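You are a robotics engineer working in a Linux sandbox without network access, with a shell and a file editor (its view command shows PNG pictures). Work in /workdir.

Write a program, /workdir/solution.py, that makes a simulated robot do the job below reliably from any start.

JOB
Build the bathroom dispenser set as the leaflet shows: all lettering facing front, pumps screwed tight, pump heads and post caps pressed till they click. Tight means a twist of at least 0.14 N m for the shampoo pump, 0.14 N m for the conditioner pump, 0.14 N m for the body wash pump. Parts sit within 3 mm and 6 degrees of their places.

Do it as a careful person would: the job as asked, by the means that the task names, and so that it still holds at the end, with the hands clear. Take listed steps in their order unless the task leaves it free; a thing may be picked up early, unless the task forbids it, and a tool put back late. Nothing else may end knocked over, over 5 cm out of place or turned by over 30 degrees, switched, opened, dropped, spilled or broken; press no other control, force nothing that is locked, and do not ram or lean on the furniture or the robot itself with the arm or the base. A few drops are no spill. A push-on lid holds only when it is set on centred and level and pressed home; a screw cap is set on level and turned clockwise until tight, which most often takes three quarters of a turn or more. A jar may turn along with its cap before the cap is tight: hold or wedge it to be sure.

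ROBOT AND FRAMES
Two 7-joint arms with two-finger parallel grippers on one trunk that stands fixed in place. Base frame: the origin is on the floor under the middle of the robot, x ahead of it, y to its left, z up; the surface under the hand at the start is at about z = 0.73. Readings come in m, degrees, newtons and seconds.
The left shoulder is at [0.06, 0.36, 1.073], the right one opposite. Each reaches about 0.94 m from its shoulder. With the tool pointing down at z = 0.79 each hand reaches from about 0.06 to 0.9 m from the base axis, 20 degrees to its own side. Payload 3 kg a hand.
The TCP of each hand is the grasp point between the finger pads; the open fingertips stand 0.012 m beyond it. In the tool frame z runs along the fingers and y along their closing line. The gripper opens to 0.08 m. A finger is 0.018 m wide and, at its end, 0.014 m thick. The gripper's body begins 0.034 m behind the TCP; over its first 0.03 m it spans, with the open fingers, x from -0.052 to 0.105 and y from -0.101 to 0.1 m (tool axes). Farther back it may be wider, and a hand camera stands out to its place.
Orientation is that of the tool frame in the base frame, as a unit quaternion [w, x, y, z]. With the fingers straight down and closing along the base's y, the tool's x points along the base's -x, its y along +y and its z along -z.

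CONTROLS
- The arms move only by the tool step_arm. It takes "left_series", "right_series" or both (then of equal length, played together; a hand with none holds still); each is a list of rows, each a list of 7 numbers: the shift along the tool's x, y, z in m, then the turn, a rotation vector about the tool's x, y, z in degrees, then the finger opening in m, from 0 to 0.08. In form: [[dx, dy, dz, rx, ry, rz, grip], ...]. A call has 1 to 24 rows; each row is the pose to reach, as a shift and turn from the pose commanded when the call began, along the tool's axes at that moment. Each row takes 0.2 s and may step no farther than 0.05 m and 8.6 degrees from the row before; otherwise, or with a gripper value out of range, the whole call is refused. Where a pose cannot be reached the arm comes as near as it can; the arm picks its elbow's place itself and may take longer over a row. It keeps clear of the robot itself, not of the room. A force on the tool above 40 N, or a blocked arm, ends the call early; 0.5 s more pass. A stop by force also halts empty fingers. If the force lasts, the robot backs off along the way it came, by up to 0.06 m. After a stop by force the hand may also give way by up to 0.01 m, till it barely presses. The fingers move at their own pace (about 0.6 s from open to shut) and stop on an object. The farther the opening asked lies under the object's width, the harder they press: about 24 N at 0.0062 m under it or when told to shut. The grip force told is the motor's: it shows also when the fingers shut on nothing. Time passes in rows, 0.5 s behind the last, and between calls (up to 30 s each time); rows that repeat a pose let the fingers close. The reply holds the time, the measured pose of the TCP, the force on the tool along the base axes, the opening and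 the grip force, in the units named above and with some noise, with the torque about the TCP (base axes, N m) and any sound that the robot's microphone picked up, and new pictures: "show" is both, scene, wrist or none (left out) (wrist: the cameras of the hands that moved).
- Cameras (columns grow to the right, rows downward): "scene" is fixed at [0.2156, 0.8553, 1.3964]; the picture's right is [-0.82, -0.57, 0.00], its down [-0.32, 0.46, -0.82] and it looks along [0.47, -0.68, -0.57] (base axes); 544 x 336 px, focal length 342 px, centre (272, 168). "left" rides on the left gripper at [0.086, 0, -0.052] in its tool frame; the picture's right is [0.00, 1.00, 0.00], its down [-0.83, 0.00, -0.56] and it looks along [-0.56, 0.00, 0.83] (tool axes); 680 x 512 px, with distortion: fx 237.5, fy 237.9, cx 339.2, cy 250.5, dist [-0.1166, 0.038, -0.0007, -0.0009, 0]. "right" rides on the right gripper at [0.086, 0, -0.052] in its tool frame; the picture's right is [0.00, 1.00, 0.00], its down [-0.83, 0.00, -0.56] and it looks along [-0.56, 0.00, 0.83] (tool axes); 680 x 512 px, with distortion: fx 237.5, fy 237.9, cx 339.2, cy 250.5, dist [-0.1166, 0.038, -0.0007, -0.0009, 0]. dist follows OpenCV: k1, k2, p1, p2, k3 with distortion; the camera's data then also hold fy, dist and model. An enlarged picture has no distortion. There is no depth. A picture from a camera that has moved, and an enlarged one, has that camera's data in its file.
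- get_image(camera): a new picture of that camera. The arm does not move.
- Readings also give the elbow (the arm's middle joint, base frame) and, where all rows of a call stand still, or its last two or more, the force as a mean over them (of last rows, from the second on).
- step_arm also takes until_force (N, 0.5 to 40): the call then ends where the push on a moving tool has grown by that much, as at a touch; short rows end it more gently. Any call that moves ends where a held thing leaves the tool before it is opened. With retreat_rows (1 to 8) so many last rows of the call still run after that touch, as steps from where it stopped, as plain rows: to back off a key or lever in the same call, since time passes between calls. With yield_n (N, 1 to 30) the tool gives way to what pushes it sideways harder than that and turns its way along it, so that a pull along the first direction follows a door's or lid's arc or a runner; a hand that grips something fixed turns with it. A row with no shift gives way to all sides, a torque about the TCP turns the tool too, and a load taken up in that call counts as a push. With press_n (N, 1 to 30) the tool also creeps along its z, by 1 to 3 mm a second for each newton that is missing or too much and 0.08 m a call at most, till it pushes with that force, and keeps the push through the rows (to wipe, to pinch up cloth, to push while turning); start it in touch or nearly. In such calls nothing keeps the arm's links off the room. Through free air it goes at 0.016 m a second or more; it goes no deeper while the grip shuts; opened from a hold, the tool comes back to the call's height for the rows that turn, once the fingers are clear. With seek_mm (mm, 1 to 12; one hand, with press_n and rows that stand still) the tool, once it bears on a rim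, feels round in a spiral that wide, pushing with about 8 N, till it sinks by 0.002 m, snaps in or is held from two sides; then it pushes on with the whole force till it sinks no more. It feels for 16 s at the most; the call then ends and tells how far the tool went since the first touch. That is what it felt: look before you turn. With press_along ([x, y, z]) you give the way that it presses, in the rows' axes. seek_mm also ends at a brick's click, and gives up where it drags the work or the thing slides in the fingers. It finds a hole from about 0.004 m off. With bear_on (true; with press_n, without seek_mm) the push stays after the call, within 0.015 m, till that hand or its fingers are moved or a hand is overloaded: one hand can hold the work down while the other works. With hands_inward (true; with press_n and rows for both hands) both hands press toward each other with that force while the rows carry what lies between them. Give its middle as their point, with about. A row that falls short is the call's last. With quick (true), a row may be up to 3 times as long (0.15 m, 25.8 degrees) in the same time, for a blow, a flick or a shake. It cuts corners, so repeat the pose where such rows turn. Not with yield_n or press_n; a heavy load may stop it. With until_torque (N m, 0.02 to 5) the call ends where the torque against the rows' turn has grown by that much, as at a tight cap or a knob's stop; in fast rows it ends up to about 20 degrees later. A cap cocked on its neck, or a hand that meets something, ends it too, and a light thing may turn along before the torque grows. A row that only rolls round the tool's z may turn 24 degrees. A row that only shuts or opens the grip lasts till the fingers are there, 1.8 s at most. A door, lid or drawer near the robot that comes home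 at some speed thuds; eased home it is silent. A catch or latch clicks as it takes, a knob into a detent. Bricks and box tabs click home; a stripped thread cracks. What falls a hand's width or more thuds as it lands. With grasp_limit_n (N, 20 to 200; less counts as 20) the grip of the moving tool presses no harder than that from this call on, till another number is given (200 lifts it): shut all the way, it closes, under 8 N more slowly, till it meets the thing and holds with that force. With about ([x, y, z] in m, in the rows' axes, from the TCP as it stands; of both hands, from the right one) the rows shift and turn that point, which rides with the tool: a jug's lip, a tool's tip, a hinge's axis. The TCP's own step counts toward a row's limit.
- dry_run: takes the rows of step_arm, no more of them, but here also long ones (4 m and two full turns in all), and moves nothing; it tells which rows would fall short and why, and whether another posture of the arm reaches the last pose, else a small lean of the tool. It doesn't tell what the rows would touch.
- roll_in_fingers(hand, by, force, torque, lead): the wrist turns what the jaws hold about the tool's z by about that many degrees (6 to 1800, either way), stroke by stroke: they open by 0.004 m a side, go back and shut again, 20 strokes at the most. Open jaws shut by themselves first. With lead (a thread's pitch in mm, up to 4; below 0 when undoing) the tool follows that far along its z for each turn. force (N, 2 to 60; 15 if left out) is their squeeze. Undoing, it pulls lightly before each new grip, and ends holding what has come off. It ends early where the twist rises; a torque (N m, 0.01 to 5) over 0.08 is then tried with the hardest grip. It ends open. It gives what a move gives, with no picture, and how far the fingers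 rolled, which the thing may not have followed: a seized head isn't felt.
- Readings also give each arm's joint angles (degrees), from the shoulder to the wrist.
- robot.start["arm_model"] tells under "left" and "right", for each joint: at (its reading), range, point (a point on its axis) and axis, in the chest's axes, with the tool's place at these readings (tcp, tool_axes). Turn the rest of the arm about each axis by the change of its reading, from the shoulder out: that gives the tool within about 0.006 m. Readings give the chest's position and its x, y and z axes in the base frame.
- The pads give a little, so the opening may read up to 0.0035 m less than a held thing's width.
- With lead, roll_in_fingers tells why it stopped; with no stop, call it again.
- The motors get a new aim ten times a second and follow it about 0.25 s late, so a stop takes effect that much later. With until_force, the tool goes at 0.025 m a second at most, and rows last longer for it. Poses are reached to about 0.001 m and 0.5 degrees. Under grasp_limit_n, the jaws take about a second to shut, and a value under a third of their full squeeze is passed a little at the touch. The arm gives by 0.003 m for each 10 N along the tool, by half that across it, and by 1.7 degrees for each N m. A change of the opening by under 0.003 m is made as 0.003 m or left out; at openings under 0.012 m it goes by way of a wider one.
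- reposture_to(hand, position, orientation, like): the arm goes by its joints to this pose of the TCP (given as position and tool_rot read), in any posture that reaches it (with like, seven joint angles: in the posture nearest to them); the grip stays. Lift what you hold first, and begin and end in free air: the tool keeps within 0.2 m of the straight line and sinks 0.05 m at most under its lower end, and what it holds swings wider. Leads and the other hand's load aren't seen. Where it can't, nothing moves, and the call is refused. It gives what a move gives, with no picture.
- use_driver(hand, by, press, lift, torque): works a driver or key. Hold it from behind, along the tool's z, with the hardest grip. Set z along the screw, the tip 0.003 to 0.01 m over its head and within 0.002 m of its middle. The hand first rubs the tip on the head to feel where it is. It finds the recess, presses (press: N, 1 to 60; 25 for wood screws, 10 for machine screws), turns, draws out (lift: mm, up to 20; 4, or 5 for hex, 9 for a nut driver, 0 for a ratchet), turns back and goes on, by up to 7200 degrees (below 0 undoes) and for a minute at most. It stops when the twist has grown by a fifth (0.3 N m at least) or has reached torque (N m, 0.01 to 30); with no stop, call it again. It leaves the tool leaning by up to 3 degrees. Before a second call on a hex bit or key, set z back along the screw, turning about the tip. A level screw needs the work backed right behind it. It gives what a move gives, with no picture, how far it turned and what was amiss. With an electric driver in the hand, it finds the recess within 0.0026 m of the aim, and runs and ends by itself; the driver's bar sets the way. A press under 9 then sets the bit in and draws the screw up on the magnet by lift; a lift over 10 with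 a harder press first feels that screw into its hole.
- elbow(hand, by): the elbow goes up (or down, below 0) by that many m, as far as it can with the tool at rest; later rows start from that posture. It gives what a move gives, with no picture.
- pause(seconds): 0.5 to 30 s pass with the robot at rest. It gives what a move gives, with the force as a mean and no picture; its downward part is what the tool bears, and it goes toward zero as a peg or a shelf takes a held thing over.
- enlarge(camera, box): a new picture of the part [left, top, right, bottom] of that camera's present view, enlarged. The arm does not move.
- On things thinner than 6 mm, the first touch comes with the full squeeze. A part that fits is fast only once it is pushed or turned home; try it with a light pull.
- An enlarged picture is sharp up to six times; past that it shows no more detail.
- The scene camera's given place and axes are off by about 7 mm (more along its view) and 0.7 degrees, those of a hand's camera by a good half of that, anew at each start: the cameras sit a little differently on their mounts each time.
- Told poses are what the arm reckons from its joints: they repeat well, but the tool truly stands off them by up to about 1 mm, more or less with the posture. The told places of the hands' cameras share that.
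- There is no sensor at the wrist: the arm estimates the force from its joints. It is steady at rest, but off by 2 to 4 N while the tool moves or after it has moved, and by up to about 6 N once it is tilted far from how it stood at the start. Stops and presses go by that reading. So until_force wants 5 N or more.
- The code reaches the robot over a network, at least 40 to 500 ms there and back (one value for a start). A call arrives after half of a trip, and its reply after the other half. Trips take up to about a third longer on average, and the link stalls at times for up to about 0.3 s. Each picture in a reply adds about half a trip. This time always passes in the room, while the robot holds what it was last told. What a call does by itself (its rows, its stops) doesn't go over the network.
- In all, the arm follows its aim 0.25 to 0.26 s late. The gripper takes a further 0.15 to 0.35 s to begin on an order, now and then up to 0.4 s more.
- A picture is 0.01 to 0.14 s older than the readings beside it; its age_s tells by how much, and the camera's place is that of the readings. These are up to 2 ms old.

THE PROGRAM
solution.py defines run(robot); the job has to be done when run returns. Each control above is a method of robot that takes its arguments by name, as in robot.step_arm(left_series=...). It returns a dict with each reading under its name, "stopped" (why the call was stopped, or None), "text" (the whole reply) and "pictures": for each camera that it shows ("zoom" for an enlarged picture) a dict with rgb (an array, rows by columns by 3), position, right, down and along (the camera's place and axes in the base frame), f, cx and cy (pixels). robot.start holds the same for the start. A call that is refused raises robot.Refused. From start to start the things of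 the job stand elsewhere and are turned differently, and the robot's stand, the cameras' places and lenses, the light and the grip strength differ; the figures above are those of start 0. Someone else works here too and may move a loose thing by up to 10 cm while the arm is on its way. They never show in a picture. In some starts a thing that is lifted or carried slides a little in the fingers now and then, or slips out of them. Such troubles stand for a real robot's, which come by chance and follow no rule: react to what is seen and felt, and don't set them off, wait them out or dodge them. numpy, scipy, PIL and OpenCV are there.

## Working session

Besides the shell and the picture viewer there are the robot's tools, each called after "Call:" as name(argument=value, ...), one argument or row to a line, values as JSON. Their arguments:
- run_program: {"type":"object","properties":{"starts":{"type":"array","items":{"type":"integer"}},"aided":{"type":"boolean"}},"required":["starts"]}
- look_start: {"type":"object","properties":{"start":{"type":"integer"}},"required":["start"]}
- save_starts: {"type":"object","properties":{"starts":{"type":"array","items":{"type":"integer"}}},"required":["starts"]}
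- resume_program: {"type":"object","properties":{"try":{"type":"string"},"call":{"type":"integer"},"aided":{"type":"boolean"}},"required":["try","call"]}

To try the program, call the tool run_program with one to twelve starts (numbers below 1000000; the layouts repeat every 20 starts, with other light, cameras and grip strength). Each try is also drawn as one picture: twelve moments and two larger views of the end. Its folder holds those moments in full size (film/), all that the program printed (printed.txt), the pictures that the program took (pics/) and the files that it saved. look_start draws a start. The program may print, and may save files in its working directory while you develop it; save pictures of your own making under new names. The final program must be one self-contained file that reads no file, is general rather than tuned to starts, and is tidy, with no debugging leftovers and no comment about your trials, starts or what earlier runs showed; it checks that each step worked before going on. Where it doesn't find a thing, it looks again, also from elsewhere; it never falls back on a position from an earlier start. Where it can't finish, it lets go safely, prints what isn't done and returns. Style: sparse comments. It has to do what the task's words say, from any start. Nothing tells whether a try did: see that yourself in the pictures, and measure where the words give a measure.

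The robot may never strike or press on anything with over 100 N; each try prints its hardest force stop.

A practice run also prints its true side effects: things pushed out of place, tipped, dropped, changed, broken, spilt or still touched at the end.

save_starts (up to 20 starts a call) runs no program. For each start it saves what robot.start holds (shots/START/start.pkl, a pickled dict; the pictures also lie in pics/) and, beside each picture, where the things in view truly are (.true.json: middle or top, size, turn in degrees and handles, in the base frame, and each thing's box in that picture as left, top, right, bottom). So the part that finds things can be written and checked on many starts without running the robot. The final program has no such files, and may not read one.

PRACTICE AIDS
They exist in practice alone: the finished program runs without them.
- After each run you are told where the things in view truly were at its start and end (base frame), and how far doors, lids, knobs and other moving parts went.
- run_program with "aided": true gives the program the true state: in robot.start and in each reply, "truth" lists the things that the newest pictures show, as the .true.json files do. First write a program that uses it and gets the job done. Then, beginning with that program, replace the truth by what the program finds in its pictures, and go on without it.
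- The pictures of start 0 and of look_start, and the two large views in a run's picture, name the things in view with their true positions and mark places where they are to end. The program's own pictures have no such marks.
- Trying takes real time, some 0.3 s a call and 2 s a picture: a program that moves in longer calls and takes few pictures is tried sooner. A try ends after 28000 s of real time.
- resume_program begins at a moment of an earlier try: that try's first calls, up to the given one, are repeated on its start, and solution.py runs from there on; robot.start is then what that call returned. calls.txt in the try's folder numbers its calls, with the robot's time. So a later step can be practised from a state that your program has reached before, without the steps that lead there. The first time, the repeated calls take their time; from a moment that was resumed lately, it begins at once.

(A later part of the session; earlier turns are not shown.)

Call:
run_program(
  starts=[1,4,5,6,7,8,9,10,11,12,13,16],
  aided=true,
)

```text
start 1: the program ran to its end; ended at 1213 s after 512 calls; force stops 0; side effects: none; picture: runs/027_start1/film.png
truly, at the start (base frame, m): dispenser stand middle [0.51, -0.096, 0.794], turned 6.0 degrees; shampoo bottle middle [0.659, 0.052, 0.791], turned -39.0 degrees; shampoo name plate middle [0.427, 0.21, 0.748], turned -86.0 degrees; conditioner bottle middle [0.537, 0.399, 0.791], turned 46.0 degrees; conditioner name plate middle [0.432, 0.129, 0.748], turned -86.0 degrees; body wash bottle middle [0.781, 0.188, 0.791], turned 95.0 degrees; body wash name plate middle [0.421, 0.292, 0.748], turned -86.0 degrees; lock bar middle [0.537, 0.171, 0.746], turned -67.0 degrees; shampoo pump middle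 [0.655, -0.234, 0.806], turned -109.0 degrees; shampoo pump head middle [0.543, -0.295, 0.74], turned -2.0 degrees; conditioner pump middle [0.636, -0.289, 0.806], turned -109.0 degrees; conditioner pump head middle [0.451, -0.202, 0.74], turned -88.0 degrees; body wash pump middle [0.617, -0.343, 0.806], turned -109.0 degrees; body wash pump head middle [0.408, -0.305, 0.74], turned 13.0 degrees; post cap middle [0.51, -0.228, 0.739], turned -58.0 degrees; post cap middle [0.543, -0.366, 0.739], turned -122.0 degrees
truly, at the end (base frame, m): dispenser stand middle [0.521, -0.06, 0.794], turned -60.0 degrees; shampoo bottle middle [0.504, 0.002, 0.803], turned -60.0 degrees; shampoo name plate middle [0.454, -0.027, 0.756], turned -60.0 degrees; conditioner bottle middle [0.535, -0.052, 0.803], turned -59.0 degrees; conditioner name plate middle [0.485, -0.081, 0.756], turned -60.0 degrees; body wash bottle middle [0.566, -0.106, 0.803], turned -59.0 degrees; body wash name plate middle [0.516, -0.135, 0.756], turned -60.0 degrees; lock bar middle [0.535, -0.052, 0.843], turned -60.0 degrees; shampoo pump middle [0.504, 0.002, 0.828], turned -137.0 degrees; shampoo pump head middle [0.493, -0.004, 0.889], turned -61.0 degrees; conditioner pump middle [0.535, -0.052, 0.828], turned -113.0 degrees; conditioner pump head middle [0.524, -0.058, 0.889], turned -61.0 degrees; body wash pump middle [0.566, -0.106, 0.828], turned -77.0 degrees; body wash pump head middle [0.555, -0.112, 0.888], turned -61.0 degrees; post cap middle [0.587, -0.144, 0.857], turned -58.0 degrees; post cap middle [0.482, 0.039, 0.857], turned -120.0 degrees
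#512 NOT PLACED []

start 4: the program ran to its end; ended at 1382 s after 517 calls; force stops 0; side effects: none; picture: runs/027_start4/film.png
truly, at the start (base frame, m): dispenser stand middle [0.503, -0.052, 0.794], turned 57.0 degrees; shampoo bottle middle [0.473, 0.437, 0.791], turned -167.0 degrees; shampoo name plate middle [0.453, 0.257, 0.748], turned -91.0 degrees; conditioner bottle middle [0.67, 0.218, 0.791], turned 75.0 degrees; conditioner name plate middle [0.452, 0.175, 0.748], turned -91.0 degrees; body wash bottle middle [0.66, 0.298, 0.791], turned -167.0 degrees; body wash name plate middle [0.454, 0.339, 0.748], turned -91.0 degrees; lock bar middle [0.554, 0.288, 0.746], turned -95.0 degrees; shampoo pump middle [0.586, -0.26, 0.806], turned -94.0 degrees; shampoo pump head middle [0.496, -0.425, 0.74], turned -115.0 degrees; conditioner pump middle [0.581, -0.318, 0.806], turned -94.0 degrees; conditioner pump head middle [0.423, -0.224, 0.74], turned -118.0 degrees; body wash pump middle [0.577, -0.376, 0.806], turned -94.0 degrees; body wash pump head middle [0.436, -0.305, 0.74], turned -89.0 degrees; post cap middle [0.494, -0.311, 0.739], turned -129.0 degrees; post cap middle [0.501, -0.258, 0.739], turned -129.0 degrees
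truly, at the end (base frame, m): dispenser stand middle [0.519, -0.04, 0.794], turned -90.0 degrees; shampoo bottle middle [0.536, 0.023, 0.803], turned -89.0 degrees; shampoo name plate middle [0.478, 0.022, 0.756], turned -91.0 degrees; conditioner bottle middle [0.536, -0.039, 0.803], turned -90.0 degrees; conditioner name plate middle [0.478, -0.04, 0.756], turned -90.0 degrees; body wash bottle middle [0.536, -0.102, 0.803], turned -89.0 degrees; body wash name plate middle [0.478, -0.102, 0.756], turned -90.0 degrees; lock bar middle [0.535, -0.04, 0.843], turned 90.0 degrees; shampoo pump middle [0.536, 0.023, 0.828], turned -67.0 degrees; shampoo pump head middle [0.524, 0.022, 0.889], turned -88.0 degrees; conditioner pump middle [0.536, -0.039, 0.827], turned -110.0 degrees; conditioner pump head middle [0.524, -0.039, 0.889], turned -89.0 degrees; body wash pump middle [0.536, -0.102, 0.828], turned -68.0 degrees; body wash pump head middle [0.524, -0.102, 0.889], turned -91.0 degrees; post cap middle [0.536, -0.146, 0.857], turned -137.0 degrees; post cap middle [0.535, 0.066, 0.857], turned -121.0 degrees
#517 NOT PLACED []

start 5: the program ran to its end; ended at 1133 s after 447 calls; force stops 0; side effects: none; picture: runs/027_start5/film.png
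truly, at the start (base frame, m): dispenser stand middle [0.555, 0.075, 0.794], turned -81.0 degrees; shampoo bottle middle [0.679, 0.432, 0.791], turned 131.0 degrees; shampoo name plate middle [0.417, 0.285, 0.748], turned -99.0 degrees; conditioner bottle middle [0.727, 0.548, 0.791], turned -163.0 degrees; conditioner name plate middle [0.405, 0.204, 0.748], turned -99.0 degrees; body wash bottle middle [0.65, 0.336, 0.791], turned -117.0 degrees; body wash name plate middle [0.429, 0.366, 0.748], turned -99.0 degrees; lock bar middle [0.553, 0.376, 0.746], turned -87.0 degrees; shampoo pump middle [0.666, -0.15, 0.806], turned -115.0 degrees; shampoo pump head middle [0.514, -0.167, 0.74], turned -91.0 degrees; conditioner pump middle [0.641, -0.203, 0.806], turned -115.0 degrees; conditioner pump head middle [0.446, -0.124, 0.74], turned -110.0 degrees; body wash pump middle [0.617, -0.255, 0.806], turned -115.0 degrees; body wash pump head middle [0.419, -0.219, 0.74], turned -61.0 degrees; post cap middle [0.536, -0.118, 0.739], turned -7.0 degrees; post cap middle [0.491, -0.252, 0.739], turned -71.0 degrees
truly, at the end (base frame, m): dispenser stand middle [0.555, 0.075, 0.794], turned -81.0 degrees; shampoo bottle middle [0.561, 0.139, 0.803], turned -80.0 degrees; shampoo name plate middle [0.417, 0.285, 0.748], turned -99.0 degrees; conditioner bottle middle [0.571, 0.078, 0.803], turned -80.0 degrees; conditioner name plate middle [0.405, 0.204, 0.748], turned -99.0 degrees; body wash bottle middle [0.581, 0.017, 0.803], turned -81.0 degrees; body wash name plate middle [0.429, 0.366, 0.748], turned -99.0 degrees; lock bar middle [0.571, 0.079, 0.843], turned -81.0 degrees; shampoo pump middle [0.561, 0.139, 0.827], turned -81.0 degrees; shampoo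 pump head middle [0.549, 0.138, 0.888], turned -82.0 degrees; conditioner pump middle [0.571, 0.078, 0.827], turned -101.0 degrees; conditioner pump head middle [0.559, 0.076, 0.889], turned -80.0 degrees; body wash pump middle [0.581, 0.017, 0.827], turned -141.0 degrees; body wash pump head middle [0.569, 0.015, 0.888], turned -80.0 degrees; post cap middle [0.588, -0.027, 0.857], turned -12.0 degrees; post cap middle [0.554, 0.183, 0.857], turned -50.0 degrees
#169 MOVED t427 post cap by 98 [0.491, -0.252, 0.739] y-71.0 -> [0.4, -0.288, 0.739] y-68.0 tilt 0
#170 Trouble: the left post cap is not where it was.
#443 Trouble: the right arm fell short by 166 mm and 1 degrees.
#444 Trouble: the right arm fell short by 55 mm and 0 degrees.
#445 Trouble: the right arm fell short by 55 mm and 0 degrees.
#446 Trouble: the right arm fell short by 55 mm and 0 degrees.
#447 Trouble: the right arm fell short by 55 mm and 0 degrees.
#447 GAVE UP the right arm fell short by 55 mm and 0 degrees
#447 NOT PLACED ['shampoo name plate', 'body wash name plate', 'conditioner name plate']

start 6: the program ran to its end; ended at 379 s after 127 calls; force stops 0; side effects: none; picture: runs/027_start6/film.png
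truly, at the start (base frame, m): dispenser stand middle [0.589, 0.021, 0.794], turned 6.0 degrees; shampoo bottle middle [0.79, 0.411, 0.791], turned 122.0 degrees; shampoo name plate middle [0.45, 0.376, 0.748], turned -97.0 degrees; conditioner bottle middle [0.729, 0.288, 0.791], turned -86.0 degrees; conditioner name plate middle [0.44, 0.294, 0.748], turned -97.0 degrees; body wash bottle middle [0.64, 0.148, 0.791], turned 139.0 degrees; body wash name plate middle [0.46, 0.457, 0.748], turned -97.0 degrees; lock bar middle [0.607, 0.33, 0.746], turned -109.0 degrees; shampoo pump middle [0.628, -0.096, 0.806], turned -88.0 degrees; shampoo pump head middle [0.455, -0.305, 0.74], turned -80.0 degrees; conditioner pump middle [0.63, -0.154, 0.806], turned -88.0 degrees; conditioner pump head middle [0.475, -0.156, 0.74], turned 174.0 degrees; body wash pump middle [0.632, -0.212, 0.806], turned -88.0 degrees; body wash pump head middle [0.49, -0.237, 0.74], turned -96.0 degrees; post cap middle [0.459, -0.102, 0.739], turned 125.0 degrees; post cap middle [0.567, -0.15, 0.739], turned -68.0 degrees
truly, at the end (base frame, m): dispenser stand middle [0.49, -0.432, 0.793], turned -176.0 degrees; shampoo bottle middle [0.79, 0.411, 0.791], turned 122.0 degrees; shampoo name plate middle [0.45, 0.376, 0.748], turned -97.0 degrees; conditioner bottle middle [0.729, 0.288, 0.791], turned -86.0 degrees; conditioner name plate middle [0.44, 0.294, 0.748], turned -97.0 degrees; body wash bottle middle [0.68, 0.211, 0.791], turned -150.0 degrees; body wash name plate middle [0.46, 0.457, 0.748], turned -97.0 degrees; lock bar middle [0.607, 0.33, 0.746], turned -109.0 degrees; shampoo pump middle [0.628, -0.096, 0.806], turned -88.0 degrees; shampoo pump head middle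 [0.455, -0.305, 0.74], turned -80.0 degrees; conditioner pump middle [0.63, -0.154, 0.806], turned -88.0 degrees; conditioner pump head middle [0.475, -0.156, 0.74], turned 174.0 degrees; body wash pump middle [0.632, -0.212, 0.806], turned -88.0 degrees; body wash pump head middle [0.49, -0.237, 0.74], turned -96.0 degrees; post cap middle [0.459, -0.102, 0.739], turned 125.0 degrees; post cap middle [0.567, -0.15, 0.739], turned -68.0 degrees
#69 Trouble: something is in the way of the stand.
#72 Trouble: the right arm fell short by 9 mm and 1 degrees.
#87 Trouble: the stand slipped out of the fingers.
#107 Trouble: the stand was not found.
#127 Trouble: the stand was not found.
#127 GAVE UP the stand was not found
#127 NOT PLACED ['shampoo bottle', 'conditioner bottle', 'body wash bottle', 'lock bar', 'left post cap', 'right post cap', 'shampoo pump', 'conditioner pump', 'body

start 7: the program ran to its end; ended at 1284 s after 502 calls; force stops 0; side effects: none; picture: runs/027_start7/film.png
truly, at the start (base frame, m): dispenser stand middle [0.642, -0.106, 0.794], turned -178.0 degrees; shampoo bottle middle [0.594, 0.454, 0.791], turned 170.0 degrees; shampoo name plate middle [0.538, 0.18, 0.748], turned -87.0 degrees; conditioner bottle middle [0.678, 0.476, 0.791], turned -135.0 degrees; conditioner name plate middle [0.543, 0.098, 0.748], turned -87.0 degrees; body wash bottle middle [0.776, 0.113, 0.791], turned 68.0 degrees; body wash name plate middle [0.534, 0.262, 0.748], turned -87.0 degrees; lock bar middle [0.637, 0.168, 0.746], turned -72.0 degrees; shampoo pump middle [0.72, -0.24, 0.806], turned -58.0 degrees; shampoo pump head middle [0.518, -0.375, 0.74], turned -131.0 degrees; conditioner pump middle [0.751, -0.289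, 0.806], turned -58.0 degrees; conditioner pump head middle [0.54, -0.223, 0.74], turned -123.0 degrees; body wash pump middle [0.781, -0.338, 0.806], turned -58.0 degrees; body wash pump head middle [0.505, -0.299, 0.74], turned -114.0 degrees; post cap middle [0.628, -0.226, 0.739], turned -56.0 degrees; post cap middle [0.559, -0.304, 0.739], turned -93.0 degrees
truly, at the end (base frame, m): dispenser stand middle [0.64, -0.08, 0.794], turned -150.0 degrees; shampoo bottle middle [0.703, -0.064, 0.803], turned -150.0 degrees; shampoo name plate middle [0.673, -0.014, 0.756], turned -150.0 degrees; conditioner bottle middle [0.649, -0.094, 0.803], turned -150.0 degrees; conditioner name plate middle [0.619, -0.045, 0.756], turned -150.0 degrees; body wash bottle middle [0.595, -0.125, 0.803], turned -150.0 degrees; body wash name plate middle [0.567, -0.076, 0.756], turned -150.0 degrees; lock bar middle [0.649, -0.095, 0.843], turned 30.0 degrees; shampoo pump middle [0.703, -0.064, 0.828], turned -28.0 degrees; shampoo pump head middle [0.697, -0.053, 0.889], turned -149.0 degrees; conditioner pump middle [0.649, -0.094, 0.827], turned -70.0 degrees; conditioner pump head middle [0.643, -0.083, 0.889], turned -151.0 degrees; body wash pump middle [0.595, -0.125, 0.828], turned -29.0 degrees; body wash pump head middle [0.589, -0.114, 0.889], turned -151.0 degrees; post cap middle [0.557, -0.147, 0.857], turned 123.0 degrees; post cap middle [0.74, -0.041, 0.857], turned -102.0 degrees
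#502 NOT PLACED []

start 8: the program ran to its end; ended at 1398 s after 538 calls; force stops 0; side effects: none; picture: runs/027_start8/film.png
truly, at the start (base frame, m): dispenser stand middle [0.683, -0.03, 0.794], turned -171.0 degrees; shampoo bottle middle [0.694, 0.149, 0.791], turned 13.0 degrees; shampoo name plate middle [0.495, 0.21, 0.748], turned -95.0 degrees; conditioner bottle middle [0.806, 0.26, 0.791], turned 114.0 degrees; conditioner name plate middle [0.489, 0.128, 0.748], turned -95.0 degrees; body wash bottle middle [0.776, 0.159, 0.791], turned 43.0 degrees; body wash name plate middle [0.502, 0.291, 0.748], turned -95.0 degrees; lock bar middle [0.579, 0.198, 0.746], turned -89.0 degrees; shampoo pump middle [0.742, -0.215, 0.806], turned -80.0 degrees; shampoo pump head middle [0.661, -0.45, 0.74], turned -68.0 degrees; conditioner pump middle [0.752, -0.272, 0.806], turned -80.0 degrees; conditioner pump head middle [0.645, -0.237, 0.74], turned -95.0 degrees; body wash pump middle [0.763, -0.329, 0.806], turned -80.0 degrees; body wash pump head middle [0.547, -0.246, 0.74], turned -86.0 degrees; post cap middle [0.673, -0.195, 0.739], turned -116.0 degrees; post cap middle [0.635, -0.396, 0.739], turned -79.0 degrees
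truly, at the end (base frame, m): dispenser stand middle [0.6, -0.02, 0.794], turned -150.0 degrees; shampoo bottle middle [0.662, -0.002, 0.803], turned -149.0 degrees; shampoo name plate middle [0.633, 0.046, 0.756], turned -150.0 degrees; conditioner bottle middle [0.608, -0.033, 0.803], turned -150.0 degrees; conditioner name plate middle [0.579, 0.016, 0.756], turned -150.0 degrees; body wash bottle middle [0.555, -0.065, 0.803], turned -150.0 degrees; body wash name plate middle [0.526, -0.016, 0.756], turned -150.0 degrees; lock bar middle [0.609, -0.034, 0.843], turned 30.0 degrees; shampoo pump middle [0.662, -0.002, 0.828], turned -46.0 degrees; shampoo pump head middle [0.656, 0.008, 0.889], turned -151.0 degrees; conditioner pump middle [0.608, -0.033, 0.827], turned -69.0 degrees; conditioner pump head middle [0.602, -0.023, 0.889], turned -151.0 degrees; body wash pump middle [0.555, -0.065, 0.827], turned -49.0 degrees; body wash pump head middle [0.549, -0.054, 0.889], turned -151.0 degrees; post cap middle [0.516, -0.087, 0.857], turned -146.0 degrees; post cap middle [0.7, 0.02, 0.857], turned -65.0 degrees
#538 NOT PLACED []

start 9: the program ran to its end; ended at 1344 s after 574 calls; force stops 2, the hardest at 40 N; side effects: none; picture: runs/027_start9/film.png
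truly, at the start (base frame, m): dispenser stand middle [0.496, 0.065, 0.794], turned -116.0 degrees; shampoo bottle middle [0.744, 0.249, 0.791], turned 21.0 degrees; shampoo name plate middle [0.405, 0.328, 0.748], turned -85.0 degrees; conditioner bottle middle [0.604, 0.265, 0.791], turned 5.0 degrees; conditioner name plate middle [0.411, 0.246, 0.748], turned -85.0 degrees; body wash bottle middle [0.663, 0.494, 0.791], turned 56.0 degrees; body wash name plate middle [0.398, 0.41, 0.748], turned -85.0 degrees; lock bar middle [0.521, 0.361, 0.746], turned -82.0 degrees; shampoo pump middle [0.571, -0.188, 0.806], turned -86.0 degrees; shampoo pump head middle [0.503, -0.327, 0.74], turned -4.0 degrees; conditioner pump middle [0.575, -0.246, 0.806], turned -86.0 degrees; conditioner pump head middle [0.417, -0.164, 0.74], turned 12.0 degrees; body wash pump middle [0.58, -0.304, 0.806], turned -86.0 degrees; body wash pump head middle [0.425, -0.102, 0.74], turned -81.0 degrees; post cap middle [0.474, -0.168, 0.739], turned 32.0 degrees; post cap middle [0.386, -0.254, 0.739], turned -109.0 degrees
truly, at the end (base frame, m): dispenser stand middle [0.496, 0.066, 0.794], turned -116.0 degrees; shampoo bottle middle [0.537, 0.115, 0.803], turned -115.0 degrees; shampoo name plate middle [0.486, 0.14, 0.756], turned -116.0 degrees; conditioner bottle middle [0.51, 0.059, 0.803], turned -115.0 degrees; conditioner name plate middle [0.411, 0.246, 0.748], turned -85.0 degrees; body wash bottle middle [0.484, 0.003, 0.803], turned -115.0 degrees; body wash name plate middle [0.432, 0.027, 0.756], turned -116.0 degrees; lock bar middle [0.511, 0.059, 0.843], turned -116.0 degrees; shampoo pump middle [0.537, 0.115, 0.828], turned -48.0 degrees; shampoo pump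 head middle [0.527, 0.12, 0.889], turned -117.0 degrees; conditioner pump middle [0.51, 0.059, 0.828], turned -73.0 degrees; conditioner pump head middle [0.499, 0.064, 0.889], turned -116.0 degrees; body wash pump middle [0.484, 0.003, 0.828], turned -112.0 degrees; body wash pump head middle [0.473, 0.008, 0.888], turned -116.0 degrees; post cap middle [0.464, -0.037, 0.857], turned 48.0 degrees; post cap middle [0.556, 0.154, 0.857], turned -100.0 degrees
#461 Trouble: the right arm was stopped: stopped in row 6 (left hand): the force on the tool passed its limit at 40 N (the readings are from after the stop
#462 Trouble: the right arm was stopped: stopped in row 3 (left hand): the force on the tool passed its limit at 40 N (the readings are from after the stop
#463 Trouble: the right arm fell short by 21 mm and 2 degrees.
#475 Trouble: the left arm fell short by 18 mm and 5 degrees.
#522 Trouble: the conditioner name plate was not gripped.
#524 Trouble: the left arm fell short by 24 mm and 0 degrees.
#548 Trouble: the conditioner name plate was not gripped.
#550 Trouble: the left arm fell short by 26 mm and 0 degrees.
#574 Trouble: the conditioner name plate was not gripped.
#574 GAVE UP the conditioner name plate was not gripped
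#574 NOT PLACED ['conditioner name plate']

start 10: the program ran to its end; ended at 500 s after 203 calls; force stops 0; side effects: none; picture: runs/027_start10/film.png
truly, at the start (base frame, m): dispenser stand middle [0.694, -0.049, 0.794], turned 49.0 degrees; shampoo bottle middle [0.728, 0.135, 0.791], turned 118.0 degrees; shampoo name plate middle [0.499, 0.288, 0.748], turned -94.0 degrees; conditioner bottle middle [0.809, 0.246, 0.791], turned 71.0 degrees; conditioner name plate middle [0.493, 0.206, 0.748], turned -94.0 degrees; body wash bottle middle [0.854, 0.354, 0.791], turned -53.0 degrees; body wash name plate middle [0.504, 0.37, 0.748], turned -94.0 degrees; lock bar middle [0.596, 0.279, 0.746], turned -98.0 degrees; shampoo pump middle [0.731, -0.302, 0.806], turned -98.0 degrees; shampoo pump head middle [0.593, -0.422, 0.74], turned -55.0 degrees; conditioner pump middle [0.723, -0.359, 0.806], turned -98.0 degrees; conditioner pump head middle [0.491, -0.234, 0.74], turned -88.0 degrees; body wash pump middle [0.715, -0.416, 0.806], turned -98.0 degrees; body wash pump head middle [0.512, -0.365, 0.74], turned -93.0 degrees; post cap middle [0.57, -0.28, 0.739], turned 82.0 degrees; post cap middle [0.627, -0.241, 0.739], turned -136.0 degrees
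truly, at the end (base frame, m): dispenser stand middle [0.541, -0.02, 0.794], turned -90.0 degrees; shampoo bottle middle [0.557, 0.042, 0.803], turned -91.0 degrees; shampoo name plate middle [0.499, 0.288, 0.748], turned -94.0 degrees; conditioner bottle middle [0.649, -0.002, 0.754], turned -139.0 degrees; conditioner name plate middle [0.493, 0.206, 0.748], turned -94.0 degrees; body wash bottle middle [0.854, 0.354, 0.791], turned -53.0 degrees; body wash name plate middle [0.504, 0.37, 0.748], turned -94.0 degrees; lock bar middle [0.596, 0.279, 0.746], turned -98.0 degrees; shampoo pump middle [0.731, -0.302, 0.806], turned -98.0 degrees; shampoo pump head middle [0.593, -0.422, 0.74], turned -55.0 degrees; conditioner pump middle [0.723, -0.359, 0.806], turned -98.0 degrees; conditioner pump head middle [0.491, -0.234, 0.74], turned -88.0 degrees; body wash pump middle [0.715, -0.416, 0.806], turned -98.0 degrees; body wash pump head middle [0.512, -0.365, 0.74], turned -93.0 degrees; post cap middle [0.57, -0.28, 0.739], turned 82.0 degrees; post cap middle [0.627, -0.241, 0.739], turned -136.0 degrees
#106 Trouble: the conditioner bottle slipped out of the fingers.
#107 MOVED t274 conditioner bottle by 14 [0.646, -0.006, 0.767] y-147.0 -> [0.649, -0.002, 0.754] y-139.0 tilt 90
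#130 Trouble: the conditioner bottle is not where it was.
#155 Trouble: the conditioner bottle is not where it was.
#179 Trouble: the conditioner bottle is not where it was.
#203 Trouble: the conditioner bottle is not where it was.
#203 GAVE UP the conditioner bottle is not where it was
#203 NOT PLACED ['conditioner bottle', 'body wash bottle', 'lock bar', 'left post cap', 'right post cap', 'shampoo pump', 'conditioner pump', 'body wash pump', 'shamp

start 11: the program ran to its end; ended at 1308 s after 507 calls; force stops 0; side effects: none; picture: runs/027_start11/film.png
truly, at the start (base frame, m): dispenser stand middle [0.693, 0.02, 0.794], turned -57.0 degrees; shampoo bottle middle [0.835, 0.381, 0.791], turned 103.0 degrees; shampoo name plate middle [0.579, 0.345, 0.748], turned -97.0 degrees; conditioner bottle middle [0.756, 0.253, 0.791], turned -80.0 degrees; conditioner name plate middle [0.569, 0.264, 0.748], turned -97.0 degrees; body wash bottle middle [0.672, 0.479, 0.791], turned 46.0 degrees; body wash name plate middle [0.589, 0.426, 0.748], turned -97.0 degrees; lock bar middle [0.663, 0.29, 0.746], turned -90.0 degrees; shampoo pump middle [0.741, -0.169, 0.806], turned -90.0 degrees; shampoo pump head middle [0.643, -0.363, 0.74], turned -166.0 degrees; conditioner pump middle [0.741, -0.227, 0.806], turned -90.0 degrees; conditioner pump head middle [0.659, -0.182, 0.74], turned -54.0 degrees; body wash pump middle [0.741, -0.285, 0.806], turned -90.0 degrees; body wash pump head middle [0.601, -0.26, 0.74], turned -179.0 degrees; post cap middle [0.585, -0.175, 0.739], turned -69.0 degrees; post cap middle [0.679, -0.31, 0.739], turned -63.0 degrees
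truly, at the end (base frame, m): dispenser stand middle [0.64, 0.04, 0.794], turned -40.0 degrees; shampoo bottle middle [0.604, 0.092, 0.803], turned -39.0 degrees; shampoo name plate middle [0.567, 0.048, 0.756], turned -40.0 degrees; conditioner bottle middle [0.651, 0.053, 0.803], turned -40.0 degrees; conditioner name plate middle [0.614, 0.008, 0.756], turned -40.0 degrees; body wash bottle middle [0.699, 0.013, 0.803], turned -40.0 degrees; body wash name plate middle [0.661, -0.031, 0.756], turned -40.0 degrees; lock bar middle [0.651, 0.053, 0.843], turned -40.0 degrees; shampoo pump middle [0.604, 0.092, 0.828], turned -118.0 degrees; shampoo pump head middle [0.596, 0.083, 0.889], turned -40.0 degrees; conditioner pump middle [0.651, 0.053, 0.827], turned -100.0 degrees; conditioner pump head middle [0.643, 0.044, 0.888], turned -40.0 degrees; body wash pump middle [0.699, 0.013, 0.827], turned -119.0 degrees; body wash pump head middle [0.691, 0.003, 0.888], turned -40.0 degrees; post cap middle [0.57, 0.121, 0.857], turned -54.0 degrees; post cap middle [0.732, -0.016, 0.857], turned -48.0 degrees
#507 NOT PLACED []

start 12: the program ran to its end; ended at 1077 s after 426 calls; force stops 0; side effects: none; picture: runs/027_start12/film.png
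truly, at the start (base frame, m): dispenser stand middle [0.585, 0.122, 0.794], turned -127.0 degrees; shampoo bottle middle [0.789, 0.415, 0.791], turned 56.0 degrees; shampoo name plate middle [0.494, 0.398, 0.748], turned -84.0 degrees; conditioner bottle middle [0.775, 0.242, 0.791], turned 2.0 degrees; conditioner name plate middle [0.502, 0.316, 0.748], turned -84.0 degrees; body wash bottle middle [0.777, 0.117, 0.791], turned -14.0 degrees; body wash name plate middle [0.486, 0.479, 0.748], turned -84.0 degrees; lock bar middle [0.636, 0.435, 0.746], turned -61.0 degrees; shampoo pump middle [0.697, -0.13, 0.806], turned -60.0 degrees; shampoo pump head middle [0.546, -0.273, 0.74], turned -123.0 degrees; conditioner pump middle [0.726, -0.18, 0.806], turned -60.0 degrees; conditioner pump head middle [0.56, -0.09, 0.74], turned -9.0 degrees; body wash pump middle [0.755, -0.23, 0.806], turned -60.0 degrees; body wash pump head middle [0.525, -0.205, 0.74], turned -82.0 degrees; post cap middle [0.529, -0.147, 0.739], turned -61.0 degrees; post cap middle [0.614, -0.085, 0.739], turned 72.0 degrees
truly, at the end (base frame, m): dispenser stand middle [0.625, 0.177, 0.794], turned -125.0 degrees; shampoo bottle middle [0.673, 0.218, 0.803], turned -125.0 degrees; shampoo name plate middle [0.494, 0.398, 0.748], turned -84.0 degrees; conditioner bottle middle [0.638, 0.168, 0.803], turned -125.0 degrees; conditioner name plate middle [0.502, 0.316, 0.748], turned -84.0 degrees; body wash bottle middle [0.602, 0.116, 0.803], turned -125.0 degrees; body wash name plate middle [0.486, 0.479, 0.748], turned -84.0 degrees; lock bar middle [0.639, 0.168, 0.843], turned -125.0 degrees; shampoo pump middle [0.673, 0.218, 0.83], turned 13.0 degrees; shampoo pump head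 middle [0.546, -0.273, 0.74], turned -123.0 degrees; conditioner pump middle [0.726, -0.18, 0.806], turned -60.0 degrees; conditioner pump head middle [0.56, -0.09, 0.74], turned -9.0 degrees; body wash pump middle [0.755, -0.23, 0.806], turned -60.0 degrees; body wash pump head middle [0.525, -0.205, 0.74], turned -82.0 degrees; post cap middle [0.698, 0.255, 0.857], turned -74.0 degrees; post cap middle [0.578, 0.08, 0.857], turned 107.0 degrees
#76 Trouble: the conditioner bottle slipped out of the fingers.
#240 Trouble: no clear way for the right arm.
#300 MOVED t743 dispenser stand by 15 [0.585, 0.122, 0.794] y-127.0 -> [0.595, 0.133, 0.794] y-126.0 tilt 0
#300 MOVED t743 conditioner bottle by 15 [0.598, 0.113, 0.803] y-127.0 -> [0.608, 0.124, 0.803] y-126.0 tilt 0
#300 MOVED t743 body wash bottle by 15 [0.561, 0.063, 0.803] y-127.0 -> [0.571, 0.074, 0.803] y-126.0 tilt 0
#300 MOVED t743 post cap by 15 [0.534, 0.028, 0.857] y105.0 -> [0.545, 0.038, 0.857] y105.0 tilt 0
#304 Trouble: the shampoo bottle is not where it was.
#354 Trouble: the right arm fell short by 2 mm and 104 degrees.
#380 MOVED t966 dispenser stand by 53 [0.595, 0.133, 0.794] y-126.0 -> [0.625, 0.177, 0.794] y-125.0 tilt 0
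#380 MOVED t966 conditioner bottle by 53 [0.608, 0.124, 0.803] y-126.0 -> [0.638, 0.168, 0.803] y-125.0 tilt 0
#380 MOVED t966 body wash bottle by 52 [0.571, 0.074, 0.803] y-126.0 -> [0.602, 0.116, 0.803] y-125.0 tilt 0
#380 MOVED t966 post cap by 53 [0.545, 0.039, 0.857] y105.0 -> [0.578, 0.08, 0.857] y107.0 tilt 0
#380 Trouble: the shampoo pump slipped out of the fingers.
#403 Trouble: the shampoo pump is not where it was.
#426 Trouble: the shampoo pump is not where it was.
#426 GAVE UP the shampoo pump is not where it was
#426 NOT PLACED ['shampoo pump', 'conditioner pump', 'body wash pump', 'shampoo pump head', 'conditioner pump head', 'body wash pump head', 'shampoo name plate', 'bod

start 13: the program ran to its end; ended at 1109 s after 440 calls; force stops 0; side effects: none; picture: runs/027_start13/film.png
truly, at the start (base frame, m): dispenser stand middle [0.63, -0.087, 0.794], turned -3.0 degrees; shampoo bottle middle [0.755, 0.398, 0.791], turned 138.0 degrees; shampoo name plate middle [0.457, 0.29, 0.748], turned -91.0 degrees; conditioner bottle middle [0.561, 0.094, 0.791], turned 154.0 degrees; conditioner name plate middle [0.456, 0.208, 0.748], turned -91.0 degrees; body wash bottle middle [0.672, 0.234, 0.791], turned 176.0 degrees; body wash name plate middle [0.459, 0.372, 0.748], turned -91.0 degrees; lock bar middle [0.575, 0.306, 0.746], turned -105.0 degrees; shampoo pump middle [0.695, -0.218, 0.806], turned -99.0 degrees; shampoo pump head middle [0.488, -0.347, 0.74], turned -36.0 degrees; conditioner pump middle [0.685, -0.276, 0.806], turned -99.0 degrees; conditioner pump head middle [0.45, -0.181, 0.74], turned -66.0 degrees; body wash pump middle [0.676, -0.333, 0.806], turned -99.0 degrees; body wash pump head middle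 [0.488, -0.264, 0.74], turned -99.0 degrees; post cap middle [0.592, -0.187, 0.739], turned 11.0 degrees; post cap middle [0.598, -0.24, 0.739], turned -71.0 degrees
truly, at the end (base frame, m): dispenser stand middle [0.559, -0.04, 0.794], turned -30.0 degrees; shampoo bottle middle [0.514, 0.005, 0.803], turned -30.0 degrees; shampoo name plate middle [0.457, 0.29, 0.748], turned -91.0 degrees; conditioner bottle middle [0.568, -0.026, 0.803], turned -29.0 degrees; conditioner name plate middle [0.456, 0.208, 0.748], turned -91.0 degrees; body wash bottle middle [0.621, -0.057, 0.803], turned -29.0 degrees; body wash name plate middle [0.459, 0.372, 0.748], turned -91.0 degrees; lock bar middle [0.567, -0.026, 0.843], turned 150.0 degrees; shampoo pump middle [0.514, 0.005, 0.827], turned -70.0 degrees; shampoo pump head middle [0.508, -0.005, 0.888], turned -31.0 degrees; conditioner pump middle [0.568, -0.026, 0.828], turned -88.0 degrees; conditioner pump head middle [0.561, -0.036, 0.889], turned -31.0 degrees; body wash pump middle [0.621, -0.057, 0.828], turned -127.0 degrees; body wash pump head middle [0.615, -0.067, 0.889], turned -31.0 degrees; post cap middle [0.659, -0.079, 0.857], turned 58.0 degrees; post cap middle [0.475, 0.027, 0.857], turned -33.0 degrees
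#436 Trouble: the right arm fell short by 198 mm and 4 degrees.
#437 Trouble: the right arm fell short by 52 mm and 0 degrees.
#438 Trouble: the right arm fell short by 55 mm and 0 degrees.
#439 Trouble: the right arm fell short by 55 mm and 0 degrees.
#440 Trouble: the right arm fell short by 55 mm and 0 degrees.
#440 GAVE UP the right arm fell short by 55 mm and 0 degrees
#440 NOT PLACED ['shampoo name plate', 'body wash name plate', 'conditioner name plate']

start 16: the program ran to its end; ended at 450 s after 181 calls; force stops 0; side effects: none; picture: runs/027_start16/film.png
truly, at the start (base frame, m): dispenser stand middle [0.522, -0.154, 0.794], turned -17.0 degrees; shampoo bottle middle [0.615, 0.36, 0.791], turned 66.0 degrees; shampoo name plate middle [0.402, 0.215, 0.748], turned -73.0 degrees; conditioner bottle middle [0.599, 0.249, 0.791], turned 19.0 degrees; conditioner name plate middle [0.425, 0.136, 0.748], turned -73.0 degrees; body wash bottle middle [0.396, -0.023, 0.791], turned 105.0 degrees; body wash name plate middle [0.378, 0.293, 0.748], turned -73.0 degrees; lock bar middle [0.542, 0.081, 0.746], turned -83.0 degrees; shampoo pump middle [0.561, -0.318, 0.806], turned -79.0 degrees; shampoo pump head middle [0.396, -0.48, 0.74], turned -97.0 degrees; conditioner pump middle [0.571, -0.375, 0.806], turned -79.0 degrees; conditioner pump head middle [0.363, -0.304, 0.74], turned -114.0 degrees; body wash pump middle [0.582, -0.432, 0.806], turned -79.0 degrees; body wash pump head middle [0.396, -0.421, 0.74], turned -64.0 degrees; post cap middle [0.483, -0.366, 0.739], turned -105.0 degrees; post cap middle [0.416, -0.338, 0.739], turned -87.0 degrees
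truly, at the end (base frame, m): dispenser stand middle [0.522, -0.154, 0.794], turned -17.0 degrees; shampoo bottle middle [0.615, 0.36, 0.791], turned 66.0 degrees; shampoo name plate middle [0.402, 0.215, 0.748], turned -73.0 degrees; conditioner bottle middle [0.599, 0.249, 0.791], turned 19.0 degrees; conditioner name plate middle [0.425, 0.136, 0.748], turned -73.0 degrees; body wash bottle middle [0.396, -0.023, 0.791], turned 105.0 degrees; body wash name plate middle [0.378, 0.293, 0.748], turned -73.0 degrees; lock bar middle [0.542, 0.081, 0.746], turned -83.0 degrees; shampoo pump middle [0.561, -0.318, 0.806], turned -79.0 degrees; shampoo pump head middle [0.396, -0.48, 0.74], turned -97.0 degrees; conditioner pump middle [0.571, -0.375, 0.806], turned -79.0 degrees; conditioner pump head middle [0.363, -0.304, 0.74], turned -114.0 degrees; body wash pump middle [0.582, -0.432, 0.806], turned -79.0 degrees; body wash pump head middle [0.396, -0.421, 0.74], turned -64.0 degrees; post cap middle [0.483, -0.366, 0.739], turned -105.0 degrees; post cap middle [0.416, -0.338, 0.739], turned -87.0 degrees
#36 Trouble: the shampoo pump head was not found.
#90 Trouble: the shampoo pump head was not found.
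#108 Trouble: the shampoo pump head was not found.
#163 Trouble: the shampoo pump head was not found.
#181 Trouble: the shampoo pump head was not found.
#181 GAVE UP the shampoo pump head was not found
#181 NOT PLACED ['shampoo bottle', 'conditioner bottle', 'body wash bottle', 'lock bar', 'left post cap', 'right post cap', 'shampoo pump', 'conditioner pump', 'body
```

```bash
cd /workdir; ls; ls dev; ls runs | tail -30; wc -l dev/p*_*.py
```

```text
dev
pics
runs
shots
solution.py
start0
CAL.pkl
L0.pkl
LEAF.pkl
_r.py
b.sh
build.sh
dv.py
ed.py
hook.py
lay.py
m.py
old
p0_head.py
p1_fit.py
p2_parts.py
p3_arm.py
p4_scene.py
p5_bench.py
p6_plan.py
p7_job.py
sh.py
snap.sh
t1.py
t10.py
t11.py
t12.py
t13.py
t14.py
t14f.py
t15.py
t16.py
t17.py
t18.py
t19.py
t2.py
t20.py
t21.py
t22.py
t23.py
t24.py
t25.py
t26.py
t27.py
t28.py
t29.py
t3.py
t30.py
t31.py
t4.py
t40.py
t41.py
t42.py
t43.py
t44.py
t45.py
t46.py
t5.py
t6.py
t7.py
t8.py
x1.py
x10.py
x11.py
x12.py
x2.py
x3.py
x4.py
x5.py
x6.py
x7.py
x8.py
x9.py
x_base.py
015_start19
016_start19
017_start19
018_start19
019_start19
020_start19
021_start19
022_start19
023_start19
024_start0
024_start1
024_start2
024_start3
025_start0
025_start1
025_start2
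025_start3
026_start0
027_start1
027_start10
027_start11
027_start12
027_start13
027_start16
027_start4
027_start5
027_start6
027_start7
027_start8
027_start9
   82 dev/p0_head.py
  304 dev/p1_fit.py
   77 dev/p2_parts.py
  252 dev/p3_arm.py
  258 dev/p4_scene.py
  276 dev/p5_bench.py
  160 dev/p6_plan.py
  317 dev/p7_job.py
 1726 total
```

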